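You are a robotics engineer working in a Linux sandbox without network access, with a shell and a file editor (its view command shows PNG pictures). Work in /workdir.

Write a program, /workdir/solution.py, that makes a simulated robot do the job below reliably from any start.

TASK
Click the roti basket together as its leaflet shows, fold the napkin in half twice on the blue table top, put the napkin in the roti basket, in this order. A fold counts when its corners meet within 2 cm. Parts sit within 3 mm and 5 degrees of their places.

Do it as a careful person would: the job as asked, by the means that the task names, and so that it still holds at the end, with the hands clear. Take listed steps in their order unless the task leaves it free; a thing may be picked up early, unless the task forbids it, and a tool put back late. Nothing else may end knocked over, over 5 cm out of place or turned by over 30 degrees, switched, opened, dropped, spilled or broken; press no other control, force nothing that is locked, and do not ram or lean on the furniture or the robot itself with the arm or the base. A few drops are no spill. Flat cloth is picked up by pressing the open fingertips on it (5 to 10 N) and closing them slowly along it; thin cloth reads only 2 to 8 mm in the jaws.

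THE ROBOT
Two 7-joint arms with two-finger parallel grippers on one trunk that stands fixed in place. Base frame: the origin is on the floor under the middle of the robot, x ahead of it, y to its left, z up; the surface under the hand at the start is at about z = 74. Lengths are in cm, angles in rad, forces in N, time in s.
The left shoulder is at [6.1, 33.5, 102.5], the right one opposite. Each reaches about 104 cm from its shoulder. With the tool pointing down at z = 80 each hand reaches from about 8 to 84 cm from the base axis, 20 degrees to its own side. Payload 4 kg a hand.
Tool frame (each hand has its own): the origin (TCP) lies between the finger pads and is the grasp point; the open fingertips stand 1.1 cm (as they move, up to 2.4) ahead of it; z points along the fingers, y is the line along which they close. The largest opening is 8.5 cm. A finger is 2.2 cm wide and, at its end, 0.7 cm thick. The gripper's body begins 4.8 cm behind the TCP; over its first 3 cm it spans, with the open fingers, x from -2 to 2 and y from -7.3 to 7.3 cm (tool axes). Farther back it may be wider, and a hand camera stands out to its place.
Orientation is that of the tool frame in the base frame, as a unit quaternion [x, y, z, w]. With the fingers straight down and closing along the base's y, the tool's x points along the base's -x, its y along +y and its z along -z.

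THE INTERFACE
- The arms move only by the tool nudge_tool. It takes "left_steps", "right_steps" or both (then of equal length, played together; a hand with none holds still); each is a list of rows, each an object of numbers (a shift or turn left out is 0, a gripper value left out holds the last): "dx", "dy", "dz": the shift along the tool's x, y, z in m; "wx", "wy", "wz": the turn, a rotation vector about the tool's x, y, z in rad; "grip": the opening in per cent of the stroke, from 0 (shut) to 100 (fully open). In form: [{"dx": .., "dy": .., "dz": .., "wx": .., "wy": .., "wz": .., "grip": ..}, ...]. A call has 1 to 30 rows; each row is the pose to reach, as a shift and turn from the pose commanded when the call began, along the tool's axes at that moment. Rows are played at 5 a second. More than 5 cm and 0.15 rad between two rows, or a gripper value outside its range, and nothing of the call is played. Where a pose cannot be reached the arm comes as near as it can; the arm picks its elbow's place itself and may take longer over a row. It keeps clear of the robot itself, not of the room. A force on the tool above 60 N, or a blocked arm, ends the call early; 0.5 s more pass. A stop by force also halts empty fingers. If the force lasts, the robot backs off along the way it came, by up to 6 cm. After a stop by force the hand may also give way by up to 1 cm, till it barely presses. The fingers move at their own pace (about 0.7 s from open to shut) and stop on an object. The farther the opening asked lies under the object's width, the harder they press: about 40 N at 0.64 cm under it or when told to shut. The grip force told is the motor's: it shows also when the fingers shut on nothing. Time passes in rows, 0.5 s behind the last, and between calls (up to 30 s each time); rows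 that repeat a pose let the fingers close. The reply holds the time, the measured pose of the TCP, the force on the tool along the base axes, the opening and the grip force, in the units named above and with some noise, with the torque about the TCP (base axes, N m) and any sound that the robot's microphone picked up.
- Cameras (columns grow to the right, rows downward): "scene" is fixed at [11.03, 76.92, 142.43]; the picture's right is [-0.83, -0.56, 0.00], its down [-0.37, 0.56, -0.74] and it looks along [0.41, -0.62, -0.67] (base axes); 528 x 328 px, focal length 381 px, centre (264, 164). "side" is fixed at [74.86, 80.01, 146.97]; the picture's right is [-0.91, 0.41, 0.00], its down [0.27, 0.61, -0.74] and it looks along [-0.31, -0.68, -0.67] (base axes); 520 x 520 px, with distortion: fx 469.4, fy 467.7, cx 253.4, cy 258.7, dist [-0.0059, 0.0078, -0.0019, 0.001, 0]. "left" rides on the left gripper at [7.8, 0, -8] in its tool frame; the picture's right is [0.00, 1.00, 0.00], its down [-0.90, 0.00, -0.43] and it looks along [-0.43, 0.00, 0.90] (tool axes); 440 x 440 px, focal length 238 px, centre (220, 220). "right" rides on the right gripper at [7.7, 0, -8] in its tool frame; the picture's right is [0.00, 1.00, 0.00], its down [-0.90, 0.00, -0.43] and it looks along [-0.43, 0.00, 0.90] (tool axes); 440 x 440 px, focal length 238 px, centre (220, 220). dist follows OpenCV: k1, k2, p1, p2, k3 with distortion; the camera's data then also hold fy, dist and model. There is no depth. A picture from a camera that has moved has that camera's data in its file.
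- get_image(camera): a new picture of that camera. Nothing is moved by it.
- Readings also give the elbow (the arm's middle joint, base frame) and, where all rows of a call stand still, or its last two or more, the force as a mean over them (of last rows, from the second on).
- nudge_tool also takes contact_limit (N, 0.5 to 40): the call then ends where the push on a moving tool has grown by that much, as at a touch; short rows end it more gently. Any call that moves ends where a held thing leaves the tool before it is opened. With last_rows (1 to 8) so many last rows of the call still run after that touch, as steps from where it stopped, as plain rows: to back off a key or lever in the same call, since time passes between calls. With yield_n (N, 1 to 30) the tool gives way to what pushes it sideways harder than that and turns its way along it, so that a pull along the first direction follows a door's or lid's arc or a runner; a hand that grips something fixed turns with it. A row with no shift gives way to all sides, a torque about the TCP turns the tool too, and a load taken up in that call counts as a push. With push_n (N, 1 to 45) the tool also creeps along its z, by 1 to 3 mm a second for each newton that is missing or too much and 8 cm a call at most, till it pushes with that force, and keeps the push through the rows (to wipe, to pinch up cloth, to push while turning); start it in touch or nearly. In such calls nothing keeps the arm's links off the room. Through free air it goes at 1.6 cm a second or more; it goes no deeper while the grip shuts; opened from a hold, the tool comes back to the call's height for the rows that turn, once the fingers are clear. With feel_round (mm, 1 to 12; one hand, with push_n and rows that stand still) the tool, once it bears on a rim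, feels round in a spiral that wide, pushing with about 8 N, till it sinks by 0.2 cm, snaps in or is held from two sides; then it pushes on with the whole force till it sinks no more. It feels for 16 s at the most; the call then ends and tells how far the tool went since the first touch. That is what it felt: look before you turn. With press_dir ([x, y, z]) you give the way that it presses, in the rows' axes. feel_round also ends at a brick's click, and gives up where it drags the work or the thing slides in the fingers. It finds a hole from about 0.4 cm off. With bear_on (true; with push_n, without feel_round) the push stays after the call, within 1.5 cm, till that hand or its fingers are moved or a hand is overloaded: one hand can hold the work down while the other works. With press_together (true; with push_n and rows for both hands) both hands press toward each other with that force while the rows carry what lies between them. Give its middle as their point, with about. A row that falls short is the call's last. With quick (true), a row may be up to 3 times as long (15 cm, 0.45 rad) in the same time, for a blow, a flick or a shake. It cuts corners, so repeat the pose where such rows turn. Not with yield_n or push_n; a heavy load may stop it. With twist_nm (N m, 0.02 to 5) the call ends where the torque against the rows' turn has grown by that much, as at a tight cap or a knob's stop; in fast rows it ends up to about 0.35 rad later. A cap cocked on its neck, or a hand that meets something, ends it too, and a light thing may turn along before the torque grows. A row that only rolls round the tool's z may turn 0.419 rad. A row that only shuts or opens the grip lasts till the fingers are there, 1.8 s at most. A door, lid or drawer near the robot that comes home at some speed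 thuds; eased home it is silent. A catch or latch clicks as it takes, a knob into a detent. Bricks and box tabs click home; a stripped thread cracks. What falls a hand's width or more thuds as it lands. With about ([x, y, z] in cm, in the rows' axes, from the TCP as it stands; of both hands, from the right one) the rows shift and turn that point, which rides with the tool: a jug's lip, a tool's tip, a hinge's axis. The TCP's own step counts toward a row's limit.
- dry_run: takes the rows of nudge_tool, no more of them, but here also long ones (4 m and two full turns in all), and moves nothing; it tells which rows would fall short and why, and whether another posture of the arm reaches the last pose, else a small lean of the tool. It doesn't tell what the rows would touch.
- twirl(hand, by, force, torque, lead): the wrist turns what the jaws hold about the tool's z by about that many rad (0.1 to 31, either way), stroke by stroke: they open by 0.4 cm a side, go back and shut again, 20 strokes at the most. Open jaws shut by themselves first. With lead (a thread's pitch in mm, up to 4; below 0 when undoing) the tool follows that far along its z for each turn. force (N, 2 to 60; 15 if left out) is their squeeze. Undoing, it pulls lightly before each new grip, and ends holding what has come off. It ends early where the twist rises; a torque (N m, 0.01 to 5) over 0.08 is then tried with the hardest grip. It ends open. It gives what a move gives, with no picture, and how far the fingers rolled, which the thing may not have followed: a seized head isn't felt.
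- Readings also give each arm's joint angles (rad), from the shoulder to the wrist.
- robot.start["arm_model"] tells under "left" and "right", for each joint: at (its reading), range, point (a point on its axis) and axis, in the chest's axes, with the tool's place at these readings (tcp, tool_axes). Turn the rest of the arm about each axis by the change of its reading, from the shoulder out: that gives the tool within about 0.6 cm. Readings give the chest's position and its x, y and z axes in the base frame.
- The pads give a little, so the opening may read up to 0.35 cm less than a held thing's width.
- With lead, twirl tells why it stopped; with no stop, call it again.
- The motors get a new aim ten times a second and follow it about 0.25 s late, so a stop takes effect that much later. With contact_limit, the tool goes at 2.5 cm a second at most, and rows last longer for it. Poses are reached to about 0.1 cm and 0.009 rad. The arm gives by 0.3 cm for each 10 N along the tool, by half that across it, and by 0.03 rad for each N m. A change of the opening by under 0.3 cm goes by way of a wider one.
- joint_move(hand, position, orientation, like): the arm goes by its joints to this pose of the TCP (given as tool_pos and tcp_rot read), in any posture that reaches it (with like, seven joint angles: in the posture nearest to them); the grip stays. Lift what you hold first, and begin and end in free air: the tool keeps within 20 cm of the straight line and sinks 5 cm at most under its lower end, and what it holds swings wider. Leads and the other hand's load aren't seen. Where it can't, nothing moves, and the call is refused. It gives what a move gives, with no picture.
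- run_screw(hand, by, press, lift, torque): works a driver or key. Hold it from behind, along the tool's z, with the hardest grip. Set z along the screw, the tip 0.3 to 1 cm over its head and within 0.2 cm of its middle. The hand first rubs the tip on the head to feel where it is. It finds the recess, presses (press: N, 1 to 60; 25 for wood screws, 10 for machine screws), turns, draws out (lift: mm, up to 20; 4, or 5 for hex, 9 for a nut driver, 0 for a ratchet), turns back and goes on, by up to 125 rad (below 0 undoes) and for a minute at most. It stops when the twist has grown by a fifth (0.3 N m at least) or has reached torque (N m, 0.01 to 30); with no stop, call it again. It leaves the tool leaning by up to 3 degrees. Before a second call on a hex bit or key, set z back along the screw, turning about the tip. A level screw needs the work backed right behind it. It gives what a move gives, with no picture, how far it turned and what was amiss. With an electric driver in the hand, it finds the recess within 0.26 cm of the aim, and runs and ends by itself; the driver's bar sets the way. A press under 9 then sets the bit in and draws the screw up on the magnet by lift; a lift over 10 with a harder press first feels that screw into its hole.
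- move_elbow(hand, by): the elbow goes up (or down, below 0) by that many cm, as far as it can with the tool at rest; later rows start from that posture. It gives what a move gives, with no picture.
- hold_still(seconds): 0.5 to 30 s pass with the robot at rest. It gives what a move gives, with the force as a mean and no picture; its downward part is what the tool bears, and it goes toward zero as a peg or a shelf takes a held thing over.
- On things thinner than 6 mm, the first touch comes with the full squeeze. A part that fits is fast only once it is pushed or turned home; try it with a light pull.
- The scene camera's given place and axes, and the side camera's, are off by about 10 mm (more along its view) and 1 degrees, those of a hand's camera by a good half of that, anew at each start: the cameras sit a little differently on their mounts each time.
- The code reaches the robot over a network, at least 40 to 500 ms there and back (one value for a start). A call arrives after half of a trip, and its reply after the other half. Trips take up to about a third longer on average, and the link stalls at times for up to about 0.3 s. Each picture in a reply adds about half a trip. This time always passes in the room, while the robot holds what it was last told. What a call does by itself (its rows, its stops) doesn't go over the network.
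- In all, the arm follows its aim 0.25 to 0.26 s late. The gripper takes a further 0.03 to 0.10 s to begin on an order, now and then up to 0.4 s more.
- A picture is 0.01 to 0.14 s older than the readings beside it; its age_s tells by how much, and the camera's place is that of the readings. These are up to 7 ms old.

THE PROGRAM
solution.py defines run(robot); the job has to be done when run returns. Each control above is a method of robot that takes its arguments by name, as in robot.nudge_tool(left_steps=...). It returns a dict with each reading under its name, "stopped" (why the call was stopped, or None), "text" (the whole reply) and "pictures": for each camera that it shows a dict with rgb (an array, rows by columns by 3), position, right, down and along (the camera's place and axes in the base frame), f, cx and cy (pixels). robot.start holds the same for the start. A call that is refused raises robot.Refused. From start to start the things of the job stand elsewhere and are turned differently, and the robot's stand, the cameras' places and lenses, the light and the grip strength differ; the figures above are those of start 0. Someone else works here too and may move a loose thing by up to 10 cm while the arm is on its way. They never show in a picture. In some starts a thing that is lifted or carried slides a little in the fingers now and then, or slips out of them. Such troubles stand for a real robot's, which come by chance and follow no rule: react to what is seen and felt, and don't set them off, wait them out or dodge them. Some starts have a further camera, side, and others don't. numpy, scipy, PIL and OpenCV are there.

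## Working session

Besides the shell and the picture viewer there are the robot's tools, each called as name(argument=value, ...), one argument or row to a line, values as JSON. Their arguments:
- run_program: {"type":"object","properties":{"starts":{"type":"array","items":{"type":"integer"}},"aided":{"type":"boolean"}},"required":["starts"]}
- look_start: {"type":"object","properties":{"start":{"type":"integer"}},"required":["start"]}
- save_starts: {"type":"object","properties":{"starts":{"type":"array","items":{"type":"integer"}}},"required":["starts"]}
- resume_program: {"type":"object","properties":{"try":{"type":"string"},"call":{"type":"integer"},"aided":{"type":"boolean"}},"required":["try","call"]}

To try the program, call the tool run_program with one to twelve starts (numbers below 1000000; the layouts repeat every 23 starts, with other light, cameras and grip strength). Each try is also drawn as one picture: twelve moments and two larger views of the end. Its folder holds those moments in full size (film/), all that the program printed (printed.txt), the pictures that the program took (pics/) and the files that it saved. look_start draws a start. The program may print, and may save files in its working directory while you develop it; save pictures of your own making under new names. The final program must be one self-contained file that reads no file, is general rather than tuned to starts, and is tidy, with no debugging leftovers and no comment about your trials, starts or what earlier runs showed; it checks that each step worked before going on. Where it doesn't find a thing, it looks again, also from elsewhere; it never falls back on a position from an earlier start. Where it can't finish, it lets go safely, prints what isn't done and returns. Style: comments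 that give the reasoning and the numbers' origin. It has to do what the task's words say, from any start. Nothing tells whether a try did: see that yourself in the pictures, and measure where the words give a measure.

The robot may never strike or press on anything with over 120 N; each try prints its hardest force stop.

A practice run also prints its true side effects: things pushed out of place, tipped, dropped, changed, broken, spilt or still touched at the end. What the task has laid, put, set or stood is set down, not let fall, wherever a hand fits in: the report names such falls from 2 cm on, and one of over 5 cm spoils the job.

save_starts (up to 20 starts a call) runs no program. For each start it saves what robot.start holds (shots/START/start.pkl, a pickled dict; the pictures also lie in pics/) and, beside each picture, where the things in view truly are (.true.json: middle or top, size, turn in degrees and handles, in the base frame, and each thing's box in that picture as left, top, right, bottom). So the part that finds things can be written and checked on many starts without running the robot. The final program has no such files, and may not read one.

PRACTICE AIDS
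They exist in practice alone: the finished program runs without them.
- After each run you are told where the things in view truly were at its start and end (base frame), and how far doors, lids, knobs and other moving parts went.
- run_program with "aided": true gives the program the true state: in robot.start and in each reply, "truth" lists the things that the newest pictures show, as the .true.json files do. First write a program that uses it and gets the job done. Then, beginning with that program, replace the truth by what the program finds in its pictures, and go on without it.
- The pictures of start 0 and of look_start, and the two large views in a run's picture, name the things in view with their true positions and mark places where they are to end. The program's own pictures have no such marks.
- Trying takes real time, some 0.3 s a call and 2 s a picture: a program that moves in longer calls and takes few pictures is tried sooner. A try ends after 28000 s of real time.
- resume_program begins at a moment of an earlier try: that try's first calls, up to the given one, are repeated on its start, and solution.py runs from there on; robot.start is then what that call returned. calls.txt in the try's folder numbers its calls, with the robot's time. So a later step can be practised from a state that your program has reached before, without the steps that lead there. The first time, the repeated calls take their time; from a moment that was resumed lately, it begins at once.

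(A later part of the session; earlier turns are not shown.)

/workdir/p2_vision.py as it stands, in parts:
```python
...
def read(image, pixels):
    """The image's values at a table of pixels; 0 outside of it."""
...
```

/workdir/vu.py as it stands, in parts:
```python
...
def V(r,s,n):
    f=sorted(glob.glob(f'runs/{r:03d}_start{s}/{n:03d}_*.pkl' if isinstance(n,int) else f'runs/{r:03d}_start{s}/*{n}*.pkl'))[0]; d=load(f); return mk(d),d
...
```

```bash
cd /workdir && cat dev2.py m1.py vu.py L mockb.py; echo ------; cat cbase.py c17.py
```

```text
# ---- dev hooks
import os,sys,pickle,traceback,time
np.set_printoptions(precision=2,suppress=True,linewidth=200)
class D: n=0; truth=[]; rec=None; out=sys.stdout; all={}
NAME={'basket':'roti basket','grid':'steam grid','trim':'rim trim','handle':'basket handle'}
def tpose(t):
    n=t['name']; x,y,z=t['centre']
    dy,dz={'steam grid':(90,-0.05),'rim trim':(0,0.65),'basket handle':(90,2.05),'roti basket':(0,-2.25)}[n]
    return flat(x,y,t['yaw']+dy,z+dz)
def terr(shape,P):
    T=[t for t in D.truth if t['name']==NAME.get(shape.name) and 'centre' in t]
    if not T: return 'no truth'
    t=min(T,key=lambda t:np.linalg.norm(tpose(t).p-P.p)); e=tpose(t).inverse()@P
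    return f"err {e.p} {wrap(e.yaw,180):.1f} tilt {np.degrees(np.arccos(min(1,P.R[2,2]))):.1f}/{t['tilt']}"
def nums(P): return np.r_[P.p,np.degrees(Rotation.from_matrix(P.R).as_rotvec())]
def pp(P): return None if P is None else (P.p,P.R)
def save(**k):
    D.rec.update(k); pickle.dump(D.rec,open(D.rec['file'],'wb'))
def hook(cls,name):
    def deco(f):
        old=getattr(cls,name); setattr(cls,name,lambda s,*a,**k:f(old,s,*a,**k))
    return deco
@hook(Scene,'look')
def _(old,s,hand,tag=None):
    r=s.arms.robot.get_image(camera=hand); p=r['pictures'][hand]; D.n+=1; D.truth=r.get('truth') or []
    f=sys._getframe(2); f=f.f_back if f.f_code.co_name.startswith('<') else f
    tag=f"{D.n:03d}_{tag or f.f_code.co_name}_{hand[0]}"; cv2.imwrite(tag+'.png',p['rgb'][...,::-1])
    D.rec=dict(file=tag+'.pkl',cam=hand,pic=p,truth=D.truth,mount=pp(s.mount[hand]),last={k:v for k,v in s.arms.reply.items() if k not in('pictures','truth')},
        loose={sh.name:[pp(x) for x in v] for sh,v in s.loose.items()},seated=[(sh.name,pp(x)) for sh,x in s.seated],bounds=(s.near_edge,s.right_end)); save()
    for t in D.truth:
        if 'centre' in t and 'tilt' in t and t['name'].startswith(('roti basket l',)): D.all['leaf']=t
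    return View(p,s.mount[hand],s.arms.pose(hand),s.arms.opening(hand))
@hook(Arms,'nudge')
def _(old,s,**k):
    old(s,**k); r=s.reply; notes=[l[:140] for l in r['text'].split('\n') if 'reach' in l or 'heard' in l]
    if r['stopped'] or notes:
        h=[h for h in HANDS if h+'_steps' in k][0]
        print('    !',h[0],r['t'],np.array(r[h+'_tool_pos']),'F',r[h+'_wrist_force'],(r['stopped'] or '').replace('the force on the tool changed','')[:90],notes)
_fit=fit
def fit(view,shape,pose,freedom,axes=None,reaches=(8,4,2)):
    P,sup=_fit(view,shape,pose,freedom,axes,reaches); who=sys._getframe(1).f_code.co_name
    if who in('refine','pick'):
        print(f"   {D.n:03d} {who} {shape.name} sup {sup:.2f} moved {np.linalg.norm(P.p-pose.p):.2f}",terr(shape,P)); save(**{'fit_'+shape.name:(pp(pose),pp(P),sup)})
    if who=='measure_held': D.sups.append(round(float(sup),2))
    return P,sup
@hook(Scene,'sightings')
def _(old,s,view,shape,middle,half):
    f=old(s,view,shape,middle,half)
    if half>12: print(f"   {D.n:03d} sight {shape.name}",[(round(float(a),2),p.p[:2].round(1).tolist(),round(float(p.yaw))) for a,p in f])
    return f
@hook(Scene,'calibrate')
def _(old,s,hand): old(s,hand); print('mount',hand,nums(s.mount[hand]),s.arms.reply['t'])
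@hook(Assembly,'choose')
def _(old,s,part,seats):
    pose,p=old(s,part,seats); z=(pose@p.take).R[:,2]
    print(f"== {part.shape.name:6s} {p.hand:5s} t {s.arms.reply['t']:.0f} cost {p.cost:5.2f} at {pose.p[:2].round(1)} {pose.yaw:4.0f} lean x{np.degrees(np.arcsin(z[0])):3.0f} y{np.degrees(np.arcsin(z[1])):3.0f} cam {(pose@p.take).yaw:4.0f}->{(p.goal@p.hold).yaw:4.0f} to {p.goal.p.round(1)} {p.goal.yaw:4.0f} {'' if p.seat else 'STOP'}"); return pose,p
@hook(Assembly,'pick')
def _(old,s,part,pose,plan):
    try: return old(s,part,pose,plan)
    finally: print('   grip',s.arms.opening(plan.hand),s.arms.reply[plan.hand+'_grasp_force'])
@hook(Assembly,'measure_held')
def _(old,s,hand,part,held):
    D.sups=[]; h=old(s,hand,part,held); p=D.rec['pic']; v=View(p,s.scene.mount[hand],s.arms.pose(hand),1)
    print(f"   {D.n:03d} held",D.sups,'change',nums(held.inverse()@h),terr(part.shape,v.camera@h)); save(held=(part.shape.name,pp(held),pp(h))); return h
@hook(Assembly,'seat')
def _(old,s,hand,part,tool):
    a=s.arms; short=a.pose(hand).p[2]-tool.p[2]; F=a.reply[hand+'_wrist_force']; ok=old(s,hand,part,tool); rep=a.reply
    s.scene.look(hand,'in'); B=[t for t in D.truth if t['name']=='roti basket' and 'centre' in t]; T=[t for t in D.truth if t['name']==NAME[part.shape.name]]; res=''
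    if B and T:
        t=min(T,key=lambda t:np.linalg.norm(tpose(t).p-tool.p)); e=min(((tpose(B[0])@seat).inverse()@tpose(t) for seat in part.seats),key=lambda e:np.linalg.norm(e.p)); res=f"true {e.p} {wrap(e.yaw,180):.0f} tilt {t['tilt']}"
    print(f"RES {part.shape.name} {'OK' if ok else 'NO'} short {short:.2f}->{a.pose(hand).p[2]-tool.p[2]:.2f} F {F}",res); return ok
def start_log():
    sys.stdout=open('log.txt','w',buffering=1)
def run(robot):
    start_log()
    try:
        scene=Scene(Arms(robot)); scene.first_look(); print('E',scene.near_edge,scene.right_end,'leaf',[(l.p,l.yaw) for l in scene.loose[LEAFLET]],D.all.get('leaf'))
        assemble(scene)
        for h in HANDS: scene.park(h)
        print('DONE',scene.arms.reply['t'])
    except Exception: traceback.print_exc(file=sys.stdout)
# offline prelude for pkl files of dev2.py
import itertools,glob,pickle,sys,time,os
for f in('p1_motion.py','p2_vision.py','p3_scene.py','p4_basket.py'): exec(open(f).read())
np.set_printoptions(precision=2,suppress=True,linewidth=200)
from mont import montage
def load(f): return pickle.load(open(f,'rb'))
SH={s.name:s for s in(BASKET,GRID,TRIM,HANDLE,HOLDER,NAPKIN,LEAFLET)}
NAME={'basket':'roti basket','grid':'steam grid','trim':'rim trim','handle':'basket handle'}
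def tpose(t):
    n=t['name']; x,y,z=t['centre']
    dy,dz={'steam grid':(90,-0.05),'rim trim':(0,0.65),'basket handle':(90,2.05),'roti basket':(0,-2.25)}[n]
    return flat(x,y,t['yaw']+dy,z+dz)
def tru(d,name): return [t for t in d['truth'] if t['name']==name and 'centre' in t]
def tool_of(d): h=d['cam']; return Pose(d['last'][h+'_tool_pos'],Rotation.from_quat(d['last'][h+'_tcp_rot']).as_matrix())
def mk(d): return View(d['pic'],Pose(*d['mount']),tool_of(d),d['last'][d['cam']+'_opening'])
def V(r,s,n):
    f=sorted(glob.glob(f'runs/{r:03d}_start{s}/{n:03d}_*.pkl' if isinstance(n,int) else f'runs/{r:03d}_start{s}/*{n}*.pkl'))[0]; d=load(f); return mk(d),d
def nums(P): return np.r_[P.p,np.degrees(Rotation.from_matrix(P.R).as_rotvec())]
def err(P,T): e=T.inverse()@P; return np.r_[e.p,wrap(e.yaw,180)]
def big(v,z=2): return cv2.resize(v.rgb[...,::-1].astype(np.uint8),None,fx=z,fy=z,interpolation=cv2.INTER_CUBIC)
def overlay(v,z=2,crop=None,im=None):
    im=big(v,z) if im is None else im; px,out,off,w,g,_=v.last
    for p,o,f,ww,gg in zip(px,out,off,w,g):
        q=(p+(f+gg)*o+.5)*z-.5; cv2.circle(im,tuple(int(x) for x in np.round(q)),1,(0,200,0) if ww>.5 and abs(gg)<1 else (255,0,255) if ww>.5 else (0,255,255),-1)
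    return im if crop is None else im[crop[1]*z:crop[3]*z,crop[0]*z:crop[2]*z]
class FA:
    pass
def scene_of(d):
    s=Scene(FA()); s.near_edge,s.right_end=d['bounds']
    for n,v in d['loose'].items(): s.loose[SH[n]]=[Pose(*x) for x in v]
    s.seated=[(SH[n],Pose(*x)) for n,x in d['seated']]
    return s
def heldpose(r,s,n):
    for f in sorted(glob.glob(f'runs/{r:03d}_start{s}/*measure_held*.pkl'))[::-1]:
        if int(os.path.basename(f)[:3])<=n:
            h=load(f)['held']; return SH[h[0]],Pose(*h[2])
#!/bin/sh
r=$1; shift
for s in "$@"; do echo "#### $s"; sed 's/np.float64//g; s/stopped in row/S/; s/ \[\]$//' runs/${r}_start$s/log.txt | grep -v '^  File\|^    [a-z~^]\|^Trace' | cut -c1-${W:-170}; done
"""assembly planning against a fake robot, with the true places"""
import pickle,sys,os,json,glob,time
for f in('p1_motion.py','p2_vision.py','p3_scene.py','p4_basket.py','p6_main.py'): exec(open(f).read())
np.set_printoptions(precision=1,suppress=True,linewidth=200)
G=globals(); Rot=Rotation
src=open('mock.py').read(); exec(src[src.index('class R:'):src.index('r=R(int')])
def tpose(t):
    n=t['name']; x,y,z=t['centre']
    if 'leaflet' in n: return flat(x,y,t['yaw']+180)@flat(0,9.65,0,0)
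    dy,dz={'steam grid':(90,-0.0),'rim trim':(0,0.7),'basket handle':(90,2.05),'roti basket':(0,-2.2)}[n]
    return flat(x,y,t['yaw']+dy,z+dz)
class FV:
    def __init__(s,a,h): s.tool=s.camera=a.pose(h)
    def hide(s,p): pass
Scene.look=lambda s,h:FV(s.arms,h)
def same(s,v,sh,e,start=None): s.loose[sh]=[e]+[p for p in s.loose[sh] if p is not e]; return e
Scene.locate=Scene.refine=same
fit=lambda v,sh,p,*a:(p,1.0)
Arms.heard=lambda s,x:True
ch=Assembly.choose
def choose(s,part,seats):
    t=time.time(); pose,p=ch(s,part,seats); Arms.opening=lambda a,h:part.width; z=(pose@p.take).R[:,2]
    print(f"  {part.shape.name:6s} {p.hand:5s} cost {p.cost:5.2f} at {pose.p[:2]} {pose.yaw:4.0f} lean x{np.degrees(np.arcsin(z[0])):3.0f} y{np.degrees(np.arcsin(z[1])):3.0f} cam {(pose@p.take).yaw:4.0f}->{(p.goal@p.hold).yaw:4.0f} to {p.goal.p} {p.goal.yaw:4.0f} {'' if p.seat else 'STOP'} {time.time()-t:.1f}s")
    if p.cost>2:
        b=gripper(part.gape); a=s.arms; T=pose@p.take; Q=p.goal@p.hold; L=s.lift(part,pose)[-1]
        print('      take',np.array(a.posture(p.hand,T)),np.array(a.posture(p.hand,T.shifted(L))),{sh.name:round(s.scene.clearance(T.point(b),[pose]+[x for x in s.scene.loose if x is not sh]),1) for sh in(BASKET,LEAFLET,HANDLE)},'goal',np.array(a.posture(p.hand,Q)),np.array(a.posture(p.hand,Q.shifted(s.aside(part,p.goal,p.hold)))),'leaf',[(l.p,round(l.yaw)) for l in s.scene.loose[LEAFLET]])
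    return pose,p
Assembly.choose=choose
for n in map(int,sys.argv[1:]):
    r=R(n); T=[t for f in glob.glob(f'shots/{n}/pics/*.true.json') for t in json.load(open(f))['things']]
    T+=[t for f in glob.glob(f'runs/034_start{n}/0[1-9]*.pkl') for t in pickle.load(open(f,'rb'))['truth'] if 'leaflet' in t['name']]
    D={(t['name'],tuple(t['centre'][:2])):t for t in T if 'centre' in t}
    sc=Scene(Arms(r)); top=[t for t in T if t['name']=='blue table top'][0]['top']; sc.near_edge=top[0]-34.8; sc.right_end=top[1]-61
    for sh,nm in((BASKET,'roti basket'),(GRID,'steam grid'),(TRIM,'rim trim'),(HANDLE,'basket handle'),(LEAFLET,'roti basket leaflet')): sc.loose[sh]=[tpose(t) for (k,_),t in D.items() if k==nm]
    sc.loose[LEAFLET]=sc.loose[LEAFLET][:1]; sc.loose[HOLDER]=[flat(top[0]-2,top[1]+37,0,74.8)]
    c=np.array([t for t in T if t['name']=='napkin'][0]['own_corners']); sc.loose[NAPKIN]=[flat(*c.mean(0)[:2],azimuth(c[1]-c[0]+c[2]-c[3]),74.1)]
    print('##',n,'E',sc.near_edge,'leaflet',len(sc.loose[LEAFLET]),'F',places(sc)[1].p[:2])
    assemble(sc)
    w=[(k,v) for k,v in r.worst.items() if v[0]>0.93 and k[0]>4]
    if w: print('   STRAIN',len(w),*max(w,key=lambda kv:kv[1][0]))
------
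def pinch(a,S,W,F=7,n=None,above=0.7):
    n=n or int(round(W/0.37))
    g=W/STROKE*100
    T={h:p.shifted(above*UP) for h,p in S.items()}
    if W>5:
        tip=np.interp(g,[20,35,60,100],[2.42,2.35,2.06,1.08]); T={h:p.backed(tip-2.3) for h,p in T.items()}
    ok=a.move_both(T,step=2,grip=W); a.move_both(T)
    if not ok: say(a,'short False',*S)
    a.nudge(**{h+'_steps':[{}]*7 for h in S},push_n=F)
    rows=[{}]*2+[{'grip':min(100,x)} for x in np.linspace(g,0,n)]+[{'grip':0}]
    a.nudge(**{h+'_steps':rows for h in S},push_n=F); say(a,'pinched',*S)
def lay(a,S,d,end,prof,tag='',step=1.1,spin=0,cam='side'):
    """prof: (travel, height, tilt) knots; end: where the middle of the tips ends; spin: turn about the vertical while hanging"""
    if len(S)==2:
        h0,h1=S; u=unit(S[h1].p-S[h0].p); S={h0:S[h0].shifted(0.1*u),h1:S[h1].shifted(-0.1*u)}
    mid=np.mean([p.point([0,0,TIP]) for p in S.values()],0); to=at_height(end,mid[2])
    def at(p,s,z,t,f=1,g=1):
        Rz=turn(UP,spin*g)
        return tips_at(mid+f*(to-mid+d*(s-prof[-1][0]))+Rz@(p.point([0,0,TIP])-mid)+z*UP,turn(np.cross(UP,d),t)@Rz@p.R)
    z0=prof[0][1]
    if spin: K=[(0,z0*f,0,0,0) for f in np.linspace(0.1,1,10)]+[(0,z0,0,f,f) for f in (1-np.cos(np.linspace(0,np.pi,21)[1:]))/2]
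    else: K=[(0,z0*min(1,f*1.3),0,f,0) for f in np.linspace(0,1,int(np.linalg.norm(at(S[h0],*prof[0]).p-S[h0].p)/1.5)+2)[1:]]
    ok=a.play({h:[at(p,*k) for k in K] for h,p in S.items()})
    if not ok: print('note upfail',a.reply['text'][-90:].replace('\n',' '))
    if tag: nap(a,'hang'+tag,cam)
    K=[np.array(k0)+f*(np.array(k1)-k0) for k0,k1 in zip(prof,prof[1:]) for f in np.linspace(0,1,int(max(np.hypot(k1[0]-k0[0],k1[1]-k0[1])/step,abs(k1[2]-k0[2])/6))+2)[1:]]
    ok=a.play({h:[at(p,*k) for k in K] for h,p in S.items()})
    if not ok: print('note dnfail',a.reply['text'][-90:].replace('\n',' '))
    if tag: nap(a,'laid'+tag,cam)
def release(a,S,d,far=3,op=2.1,rise=2.5):
    E={h:a.pose(h) for h in S}
    a.play({h:[E[h]]*3 for h in S},grip=op)
    a.play({h:[E[h].shifted(d*far*f+rise*f*UP) for f in np.linspace(0.1,1,6)]+[E[h].shifted(d*far+(rise+6*f)*UP) for f in np.linspace(0.3,1,3)] for h in S})
def fold1(a,W=4.4):
    a.unwind('left',Pose([48,24,92],down(60))); a.unwind('right',Pose([48,-12,92],down(-60)))
    A,B,C,D=nap(a)
    ml,mr=(A+D)/2,(B+C)/2; u=unit(at_height(ml-mr,0)); yaw=azimuth(u)
    S={'left':tips_at(ml-3*u,down(yaw)),'right':tips_at(mr+3*u,down(yaw+180))}
    a.move_both({h:S[h].shifted(5*UP) for h in S},grip=W)
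    pinch(a,S,W,n=12)
    lay(a,S,heading(180),[41,8],[(0,17,0),(21,0.6,0)]); release(a,S,heading(180))
    return nap(a,'f1')
def sweep(a,E,out,b,o=0.6,F=8,L=7):
    """E: edge points per hand (left is the far one); out: outward direction"""
    yaw=azimuth(np.cross([0,np.sign(out[1]),0]*np.abs(out[1])+[out[0]*np.sign(out[1]),0,0] if 0 else out*np.sign(out[1]),UP)); W=b+o
    S={h:tips_at(at_height(E[h],74.2)+out*(o-b)/2,down(yaw+(0 if h=='left' else 180),-L)) for h in E}
    a.move_both({h:S[h].shifted(5*UP) for h in S},grip=W)
    T={h:S[h].shifted(0.8*UP) for h in S}; a.move_both(T,step=2); a.move_both(T)
    a.nudge(**{h+'_steps':[{}]*7 for h in S},push_n=F)
    ws=list(np.linspace(W,0,int(W/0.34)+1))+[0]*4
    a.nudge(**{h+'_steps':[{'grip':100*w/STROKE,'dy':-(out@S[h].R[:,1])*(W-w2)/200} for w,w2 in zip([W]+ws[:-1],ws)] for h in S},push_n=F)
    say(a,'pinched',*S)
    return {h:tips_at(at_height(E[h],74.0)-out*b,S[h].R) for h in S}
def path(a,S,d,K,step=1.2,**kw):
    """K: knots (travel, height, tilt), the first is where it is"""
    at=lambda p,s,z,t=0:tips_at(p.point([0,0,TIP])+d*s+z*UP,turn(np.cross(UP,d),t)@p.R)
    K=[np.r_[k,0][:3] for k in K]
    K=[k0+f*(k1-k0) for k0,k1 in zip(K,K[1:]) for f in np.linspace(0,1,int(max(np.hypot(*(k1-k0)[:2])/step,abs(k1[2]-k0[2])/6))+2)[1:]]
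    if not a.play({h:[at(p,*k) for k in K] for h,p in S.items()},**kw): print('note fail',a.reply['text'][-90:].replace('\n',' '))
def crease_pinch(a,E,out,b,o,lean,F=7,pin=1):
    W=b+o; u=np.cross(out,UP)
    S={h:tips_at(at_height(E[h],74.3)+out*(o-b)/2,down(azimuth(u)+(0 if h=='left' else 180),-lean[h])) for h in E}
    a.move_both({h:S[h].shifted(7*UP) for h in S},grip=W)
    T={h:S[h].shifted(1.2*UP) for h in S}; a.move_both(T,step=2); a.move_both(T)
    a.nudge(**{h+'_steps':[{}]*8 for h in S},push_n=F)
    ws=list(np.linspace(W,0,int(W/0.34)+1))+[0]*4
    a.nudge(**{h+'_steps':[{'grip':100*w/STROKE,'dy':-pin*(out@S[h].R[:,1])*(W-w2)/200} for w,w2 in zip([W]+ws[:-1],ws)] for h in S},push_n=F)
    say(a,'pinched',*S)
    return {h:tips_at(at_height(E[h],74.0)-out*(b*pin+(1-pin)*(b-o)/2),S[h].R) for h in S}
def start_fold(a,O):
    a.unwind('left',Pose([48,24,92],down(60))); a.unwind('right',Pose([48,-12,92],down(-60)))
    A,B,C,D=nap(a)
    ml,mr=(A+D)/2,(B+C)/2; u=unit(at_height(ml-mr,0)); yaw=azimuth(u); d=np.cross(UP,u)
    S={'left':tips_at(ml-3*u,down(yaw)),'right':tips_at(mr+3*u,down(yaw+180))}
    a.move_both({h:S[h].shifted(5*UP) for h in S},grip=4.4)
    pinch(a,S,4.4,n=12)
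    lay(a,S,d,O,[(0,17,0),(21,0.6,0)]); release(a,['left'],d)
    a.move('left',Pose([42,42,92],down(80))); nap(a,'f1')
    return u,d,S['right'].R,np.linalg.norm(ml-mr)/2-3
def scoop(a,h,e,inw,th,b,o=1.0,F=6,pin=1):
    """e: point on the nose; inw: direction into the cloth"""
    W=(b+o)/np.cos(np.radians(th)); Rr=down(wrap(azimuth(inw)-90,180),th,azimuth(inw)); c=Rr[:,1]*np.sign(Rr[:,1]@inw)
    tip=lambda w:np.interp(w/STROKE*100,[20,35,60,100],[2.42,2.35,2.06,1.08])
    def at(w,adv,z): return Pose(at_height(e,74+z+0.7*np.sin(np.radians(th)))+inw*(adv-o)+c*w/2,Rr).backed(tip(w))
    a.move(h,at(W,0,7),grip=W); a.move(h,at(W,0,1.2),step=2)
    a.nudge(**{h+'_steps':[{}]*8},push_n=F)
    P0=at(W,0,0); ws=list(np.linspace(W,0,int(W/0.34)+1))+[0]*4; rows=[]
    for w,w2 in zip([W]+ws[:-1],ws):
        q=P0.local(at(w2,(W-w2)*np.cos(np.radians(th))*pin,0).p-(tip(W)-tip(w2))*Rr[:,2]*0)
        rows.append({'grip':100*w/STROKE,'dy':q[1]/100,'dz':q[2]/100})
    a.nudge(**{h+'_steps':rows},push_n=F); say(a,'pinched',h)
    return a.pose(h)
def twofold(a,O,end=180,ins=3,flatten=True,dr=0):
    h,g='right','left'; W=4.2
    a.unwind('left',Pose([48,24,92],down(60))); a.unwind('right',Pose([48,-12,92],down(-60)))
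    A,B,C,D=nap(a)
    ml,mr=(A+D)/2,(B+C)/2; u=unit(at_height(ml-mr,0)); yaw=azimuth(u); d=np.cross(UP,u)
    S={'left':tips_at(ml-ins*u,down(yaw)),'right':tips_at(mr+ins*u,down(yaw+180))}
    a.move_both({h:S[h].shifted(5*UP) for h in S},grip=W)
    pinch(a,S,W,n=12); a.nudge(left_steps=[{}]*2,right_steps=[{}]*2)
    lay(a,S,d,O,[(0,17,0),(21,0.6,0)]); release(a,[g],d)
    a.move(g,Pose([42,44,94],down(80))); c1=nap(a,'f1')
    R0=S[h].R; r=np.linalg.norm(ml-mr)/2-ins
    def at(t,z): return tips_at(O+turn(UP,t)@(-u)*(np.sqrt(r*r-max(0,z-1.6)**2)+dr*t/180)+z*UP,turn(UP,t)@R0)
    def go(*K,n=6): a.play({h:[at(*(np.array(k0)+f*(np.array(k1)-k0))) for k0,k1 in zip(K,K[1:]) for f in np.linspace(0,1,2+int(max(abs(k1[0]-k0[0])/n,abs(k1[1]-k0[1])/(n/4))))[1:]]})
    E=(end,1.6); go((0,0.7),(15,4),(45,6),(135,6),(end-15,4),E); c2=nap(a,'a0')
    M=at(*E).point([0,0,TIP]); R=at(*E).R
    T=lambda s,z,t=0,w=0:tips_at(at_height(M,74+z)+d*s+w*u,turn(np.cross(UP,-d),-t)@R)
    a.move(h,T(0,1.6),T(0,1.6),grip=1.5); a.move(h,T(0.5,3),T(1,6),step=0.8)
    if flatten:
        a.move(h,T(-1,5),grip=0); a.move(h,T(-0.5,2.5),T(1.3,1.0),step=0.6); a.nudge(right_steps=[{}]*8,push_n=3)
        P=a.pose(h); a.play({h:[P.shifted(d*f) for f in np.linspace(0.2,1.2,6)]},push_n=2)
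        a.move(h,a.pose(h).shifted(6*UP),step=1.5)
    c4=nap(a,'pr'); print('RES',0,end,ins,dr,*c2.ravel(),*c4.ravel())
    a.move(h,Pose(O-d*2+22*UP,down(0))); shot(a,h,'over')
    return u,d,c4
def main(robot,k):
    a=Arms(robot); h='right'; O=np.array([39,8,74.]); phi=(0,15,30)[k%3]; back=(0,-30)[k//3%2]; H=(6.5,9)[k//6]
    u,d,c4=twofold(a,O,end=179)
    K=np.array(tru(a,'napkin')[0]['corners']); nose=np.sort((K-O)@u)[:2].mean(); print('K',K.tolist(),nose)
    O=O+nose*u+d*((c4[0]-O)@d+12.6)
    e,inw,th,b=(O+1.0*d+0.3*u,unit(u-d),10,4.2)
    P=scoop(a,h,e,inw,th,b); op=a.opening(h)
    c5=nap(a,'pin3'); print('RES',1,0,op,k,*c4.ravel(),*c5.ravel())
    t0=P.point([0,0,TIP]); w0=azimuth(inw)
    G=lambda p,z,way,th=0:tips_at(at_height(p,74+z),down(way-90,th,way))
    Bk=flat(50.5,-26.1,-97); w1=83+phi; q=lambda s:Bk.p+heading(w1)*s; s1=-7.5-phi/30
    mid=(t0+q(17))/2
    a.move(h,G(t0-inw,2.5,w0,th),G(mid,H-2,(w0+2*w1)/3,th/2),G(q(17),H-0.5,w1),G(q(12),H,w1),step=1.2); c6=nap(a,'lift3'); print('RES',2,phi,H,k,*c5.ravel(),*c6.ravel())
    end=G(q(s1),2.6,w1,back)
    a.move(h,G(q(3),H,w1,back/2),G(q(s1+3.5),5,w1,back),end,step=1.1); c8=nap(a,'laid3')
    a.move(h,end,end,grip=2.5); a.move(h,end.backed(3),G(q(-2),15,83),step=1); c9=nap(a,'f3'); shot(a,h,'f3r')
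    print('RES',3,phi,back,H,*c4.ravel(),*c9.ravel())
```

```bash
cd /workdir && ./L 036 0 | tail -32; ls runs/036_start0 | head -80
```

```text
RES grid OK short 0.08->0.08 F [-0.3, 0.4, 2.3] true [ 0.15 -0.24  0.2 ] -1 tilt 2
== grid   left  t 134 cost  1.24 at [48.8 42. ]   69 lean x -0 y -0 cam   69->   0 to [49.  20.  74.8]    0 STOP
   022 refine grid sup 1.00 moved 0.04 err [0.11 0.01 0.  ] -0.4 tilt 0.0/0
   023 refine grid sup 0.99 moved 0.03 err [ 0.1   0.04 -0.01] -0.4 tilt 0.0/0
   024 pick grid sup 0.96 moved 0.08 err [0.15 0.02 0.  ] 0.4 tilt 0.0/0
   grip 0.38 36.1
== grid   right t 163 cost  0.46 at [49. 20.]    0 lean x 12 y  0 cam    0->  -3 to [ 57.4 -43.   75.2]   -3 
   025 refine grid sup 1.00 moved 0.03 err [ 0.05 -0.1   0.02] 0.4 tilt 0.0/0
   026 refine grid sup 0.99 moved 0.04 err [ 0.01 -0.1  -0.01] 0.4 tilt 0.0/0
   027 pick grid sup 0.98 moved 0.18 err [ 0.02 -0.08 -0.  ] 0.8 tilt 0.0/0
   grip 0.38 36.2
   028 held [0.88, 0.87, 0.87, 0.84, 0.88, 0.88] change [-0.01  0.01  0.01 -0.01 -0.06 -0.  ] err [ 0.01 -0.07 -0.12] 0.1 tilt 0.2/0
   029 refine basket sup 1.00 moved 0.13 err [-0.03 -0.05 -0.  ] 0.4 tilt 0.0/0
    ! r 201.7 [ 57.2  -43.03  78.25] F [0.2, 0.3, 1.6] S 6 (right hand):  by as much as was asked; the commanded pose now lies on th
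RES grid NO short 0.24->0.24 F [0.2, 0.3, 1.6] true [ 0.07 -0.05  0.3 ] 1 tilt 4
   031 held [0.91, 0.92, 0.92, 0.93, 0.92, 0.92] change [ 0.01  0.06 -0.02  1.46 -0.12  0.37] err [-0.04 -0.11 -0.15] -0.2 tilt 1.5/3
   032 refine basket sup 0.66 moved 0.05 err [-0.07 -0.05 -0.02] 0.5 tilt 0.0/0
    ! r 217.1 [ 57.06 -42.95  77.97] F [0.7, 0.4, 0.7] S 5 (right hand):  by as much as was asked; the commanded pose now lies on th
RES grid OK short -0.01->-0.01 F [0.7, 0.4, 0.7] true [-0.03 -0.06  0.1 ] 0 tilt 0
== trim   right t 221 cost  0.00 at [ 43.8 -29.9]   91 lean x -0 y -0 cam  -89-> -93 to [ 67.8 -38.3  78.9]   87 
   034 refine trim sup 1.00 moved 0.03 err [-0.03  0.1   0.02] 0.1 tilt 0.0/0
   035 refine trim sup 0.99 moved 0.07 err [-0.05  0.12 -0.03] 0.1 tilt 0.1/0
    ! r 231.0 [ 43.87 -29.82  77.63] F [0.2, -0.4, 0.6] S 5 (right hand):  by as much as was asked; the commanded pose now lies on th
   grip 0.3 35.1
the fingers missed a trim; looking again
   036 sight basket [(1.45, [54.3, -37.4], 91)]
   036 sight trim [(1.84, [74.8, -31.9], 103), (1.84, [42.8, -29.9], 93)]
== trim   left  t 240 cost  8.26 at [ 42.8 -29.9]   93 lean x 20 y -9 cam  -90-> -90 to [ 39.  -16.   75.3]   90 STOP
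   037 refine trim sup 0.98 moved 0.04 err [ 0.05 -0.13  0.01] 0.1 tilt 0.0/0
   038 refine trim sup 0.75 moved 0.06 err [ 0.06 -0.15 -0.04] 0.1 tilt 0.0/0
    ! l 257.6 [ 41.57 -29.68  80.35] F [0.0, 0.2, 1.7] S 1 (left hand): the arm was blocked (hand on something outside); the command
<run_path>.Trouble: the left hand did not get there: S 1 (left hand): the arm was blocked (hand on something outside); the commanded pose is now the measured one
001_first_look_l.pkl
001_first_look_l.png
002_first_look_r.pkl
002_first_look_r.png
003_survey_r.pkl
003_survey_r.png
004_calibrate_l.pkl
004_calibrate_l.png
005_calibrate_l.pkl
005_calibrate_l.png
006_calibrate_l.pkl
006_calibrate_l.png
007_calibrate_l.pkl
007_calibrate_l.png
008_calibrate_l.pkl
008_calibrate_l.png
009_calibrate_r.pkl
009_calibrate_r.png
010_calibrate_r.pkl
010_calibrate_r.png
011_calibrate_r.pkl
011_calibrate_r.png
012_calibrate_r.pkl
012_calibrate_r.png
013_calibrate_r.pkl
013_calibrate_r.png
014_survey_r.pkl
014_survey_r.png
015_survey_l.pkl
015_survey_l.png
016_approach_r.pkl
016_approach_r.png
017_approach_r.pkl
017_approach_r.png
018_pick_r.pkl
018_pick_r.png
019_measure_held_r.pkl
019_measure_held_r.png
020_aim_r.pkl
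020_aim_r.png
021_in_r.pkl
021_in_r.png
022_approach_l.pkl
022_approach_l.png
023_approach_l.pkl
023_approach_l.png
024_pick_l.pkl
024_pick_l.png
025_approach_r.pkl
025_approach_r.png
026_approach_r.pkl
026_approach_r.png
027_pick_r.pkl
027_pick_r.png
028_measure_held_r.pkl
028_measure_held_r.png
029_aim_r.pkl
029_aim_r.png
030_in_r.pkl
030_in_r.png
031_measure_held_r.pkl
031_measure_held_r.png
032_aim_r.pkl
032_aim_r.png
033_in_r.pkl
033_in_r.png
034_approach_r.pkl
034_approach_r.png
035_approach_r.pkl
035_approach_r.png
036_survey_r.pkl
036_survey_r.png
037_approach_l.pkl
037_approach_l.png
038_approach_l.pkl
038_approach_l.png
calls.txt
film
film.png
log.txt
```

```bash
cd /workdir && ./L 036 10 | head -30; sed -n 1,40p runs/036_start10/calls.txt | cut -c1-200; cat mont.py; cat base.py | head -60
```

```text
#### 10
   003 sight napkin [(1.0, [47.3, -3.6], 3), (0.6, [80.6, -8.7], 3)]
mount left [-0.3   0.21  1.12  0.52 -0.32 -0.48] 42.7
mount right [ 0.2  -0.38 -0.83 -0.21 -0.43 -0.04] 67.0
   014 sight leaflet [(1.0, [66.2, -2.7], 90)]
   014 sight basket [(1.4, [48.5, -32.1], 89)]
   014 sight napkin [(1.0, [47.6, -2.7], 3)]
   014 sight holder
   014 sight grid
   014 sight trim [(1.99, [64.4, -38.8], 78), (1.94, [29.5, -37.1], 109)]
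    ! l 85.1 [ 27.28  46.21 106.02] F [-0.9, 0.1, -0.6] S 1 (right hand): the arm was blocked (upper arm on something outside); the c
                              ~~~~~~~~~~~~~~~~^^
<run_path>.Trouble: the left hand did not get there: S 1 (right hand): the arm was blocked (upper arm on something outside); the commanded pose is now the measured one
1 8.4 s joint_move
2 16.2 s joint_move
3 16.6 s get_image
4 17.2 s get_image
5 20.1 s nudge_tool
6 21.8 s nudge_tool
7 22.2 s get_image
8 25.9 s nudge_tool
9 29.4 s nudge_tool
10 29.8 s get_image
11 33.3 s nudge_tool
12 33.6 s get_image
13 36.4 s nudge_tool
14 36.7 s get_image
15 39.4 s nudge_tool
16 39.8 s get_image
17 42.7 s nudge_tool
18 43.1 s get_image
19 49.0 s nudge_tool
20 52.6 s nudge_tool
21 53.0 s get_image
22 56.5 s nudge_tool
23 56.9 s get_image
24 59.5 s nudge_tool
25 59.9 s get_image
26 62.6 s nudge_tool
27 63.0 s get_image
28 64.5 s nudge_tool
29 67.0 s nudge_tool
30 67.3 s get_image
31 73.5 s nudge_tool
32 73.9 s get_image
33 83.0 s nudge_tool
34 85.1 s nudge_tool
import sys, cv2, numpy as np
def montage(files, out, cols, scale=1.0):
    ims=[cv2.imread(f) if isinstance(f,str) else f for f in files]
    ims=[i for i in ims if i is not None]
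    if scale!=1: ims=[cv2.resize(i,None,fx=scale,fy=scale,interpolation=cv2.INTER_CUBIC) for i in ims]
    h=max(i.shape[0] for i in ims); w=max(i.shape[1] for i in ims)
    rows=(len(ims)+cols-1)//cols
    M=np.zeros((rows*h,cols*w,3),np.uint8)
    for k,i in enumerate(ims):
        M[k//cols*h:k//cols*h+i.shape[0],k%cols*w:k%cols*w+i.shape[1]]=i
    cv2.imwrite(out,M)
if __name__=='__main__':
    montage(sys.argv[4:],sys.argv[1],int(sys.argv[2]),float(sys.argv[3]))
import numpy as np, cv2, pickle, time
from scipy.spatial.transform import Rotation as Rot
SH={'left':np.array([6.1,33.5,102.5]),'right':np.array([6.1,-33.5,102.5])}
def unit(v): v=np.asarray(v,float); return v/np.linalg.norm(v)
def rz(d): return Rot.from_euler('z',d,degrees=True).as_matrix()
def down(yaw=0.0, lean=0.0, roll=0.0):
    R0=np.diag([-1.,1.,-1.])
    return rz(yaw)@Rot.from_euler('y',-lean,degrees=True).as_matrix()@Rot.from_euler('x',roll,degrees=True).as_matrix()@R0
def wrist(h,p,R):
    w=p-31.0*R[:,2]; v=w-SH[h]; d=np.linalg.norm(v); u=v/d; dd=min(d,73.4)
    a=(42.1**2-31.4**2+dd*dd)/(2*dd); up=unit(np.array([0,0,1.])-u*u[2])
    e=SH[h]+a*u+np.sqrt(42.1**2-a*a)*up
    f=R.T@(w-e)
    return d, np.arctan2(f[1],f[0])*(1 if h=='left' else -1)*-1
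class B:
    def __init__(s,robot):
        s.r=robot; s.last=robot.start; s.n=0; s.log=[]; s.truth=robot.start.get('truth')
    def pose(s,h):
        return np.array(s.last[h+'_tool_pos'],float), Rot.from_quat(s.last[h+'_tcp_rot']).as_matrix()
    def nudge(s,**k):
        s.last=s.r.nudge_tool(**k); return s.last
    def path(s,h,pp,RR,step,rstep=0.14,long=False):
        p0,R0=s.pose(h)
        w=Rot.from_matrix(R0.T@RR).as_rotvec()
        z0,z1=R0[:,2],RR[:,2]; c=np.cross(z0,z1); sw=c/max(np.linalg.norm(c),1e-9)*np.arctan2(np.linalg.norm(c),z0@z1)
        tw=Rot.from_matrix((Rot.from_rotvec(sw).as_matrix()@R0).T@RR).as_rotvec()[2]
        if long: tw-=np.sign(tw)*2*np.pi
        n=max(1,int(np.ceil(max(np.linalg.norm(pp-p0)/step,np.hypot(np.linalg.norm(sw),tw)/rstep))))
        return [(p0+(pp-p0)*f,Rot.from_rotvec(sw*f).as_matrix()@R0@Rot.from_rotvec([0,0,tw*f]).as_matrix()) for f in np.arange(1,n+1)/n]
    def rows(s,h,poses,grip=None):
        p0,R0=s.pose(h); out=[]; wl=np.zeros(3)
        for p,R in poses:
            w=Rot.from_matrix(R0.T@R).as_rotvec(); n=np.linalg.norm(w)
            if n>1e-6:
                w2=w-2*np.pi*w/n
                if np.linalg.norm(w2-wl)<np.linalg.norm(w-wl): w=w2
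            wl=w
            r=dict(zip(('dx','dy','dz','wx','wy','wz'),map(float,np.r_[R0.T@(p-p0)/100,w])))
            if grip is not None: r['grip']=float(grip)
            out.append(r)
        return out
    def move(s,h,p=None,R=None,grip=None,step=4.0,hold=0,**k):
        p0,R0=s.pose(h)
        p=p0 if p is None else np.array(p,float); R=R0 if R is None else R
        long=False
        if np.linalg.norm(Rot.from_matrix(R0.T@R).as_rotvec())>0.3:
            for long in (False,True,False):
                t=s.r.dry_run(**{h+'_steps':s.rows(h,s.path(h,p,R,10,0.5,long))})
                if 'every row' in t['text']: break
                print('dry',long,t['text'])
        P=s.path(h,p,R,step,long=long)
        P+=[P[-1]]*hold
        while P:
            n=len(P) if len(P)<=21 else 20
            s.nudge(**{h+'_steps':s.rows(h,P[:n],grip)},**k); P=P[n:]
            if s.last['stopped']: break
        return s.last
    def fine(s,h,p,R,grip=None):
        s.move(h,p,R,grip); return s.move(h,p,R)
    def grip(s,h,g): return s.nudge(**{h+'_steps':[{'grip':g}]})
```

```bash
cd /workdir && python mont.py v/a.png 3 1.2 runs/036_start0/034_approach_r.png runs/036_start0/035_approach_r.png runs/036_start0/036_survey_r.png runs/036_start0/037_approach_l.png runs/036_start0/038_approach_l.png; ls runs/036_start0/film runs/036_start10/film; python - <<'E'
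exec(open('vu.py').read())
for n in (13,14):
    v,d=V(36,10,n); print({k:x for k,x in d['last'].items() if 'right' in k}, d['bounds'])
v,d=V(36,0,35); print([ (t['name'],t.get('centre'),t.get('yaw')) for t in d['truth']])
E
```

```text
runs/036_start0/film:
00_0s.png
01_24s.png
02_38s.png
03_59s.png
04_75s.png
05_103s.png
06_119s.png
07_148s.png
08_168s.png
09_199s.png
10_227s.png
11_258s.png

runs/036_start10/film:
00_0s.png
01_8s.png
02_16s.png
03_22s.png
04_29s.png
05_36s.png
06_49s.png
07_57s.png
08_63s.png
09_74s.png
10_83s.png
11_85s.png
{'right_tool_pos': [44.18, -10.12, 87.75], 'right_tcp_rot': [-0.707, 0.707, 0.001, 0.002], 'right_wrist_force': [0.0, -0.5, -0.4], 'right_wrist_torque': [-0.01, -0.02, -0.02], 'right_opening': 8.5, 'right_grasp_force': 0.1, 'right_joint angles': [0.941, 0.557, 0.6, 1.787, -0.391, 0.913, -1.74], 'right_elbow': [19.84, -15.12, 138.04], "right joints allow a turn about the tool's z of": [1.92, -6.109]} (np.float64(24.5), np.float64(-68.0))
{'right_tool_pos': [33.45, -27.94, 111.87], 'right_tcp_rot': [0.961, -0.001, 0.277, -0.002], 'right_wrist_force': [0.5, 0.5, -0.4], 'right_wrist_torque': [0.0, 0.03, 0.0], 'right_opening': 8.5, 'right_grasp_force': 0.1, 'right_joint angles': [1.216, -0.553, 0.328, 2.112, 0.637, 1.237, -1.021], 'right_elbow': [-1.16, -53.94, 138.18], "right joints allow a turn about the tool's z of": [3.665, -4.712]} (np.float64(24.5), np.float64(-68.0))
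[('roti basket', [55.3, -37.1, 76.2], -87.0), ('steam grid', [55.3, -32.5, 75.4], 93.0), ('steam grid', [55.6, -42.2, 75.2], 92.0), ('basket handle', [68.0, 33.8, 77.2], -90.0), ('rim trim', [43.7, -29.8, 74.6], -89.0), ('basket handle', [68.0, 26.8, 77.2], -90.0), ('rim trim', [74.8, -32.1, 74.6], -77.0), ('napkin', [57.6, -2.8, 74.0], None), ('blue table top', None, -90.0), ('roti basket', None, -87.0)]
```

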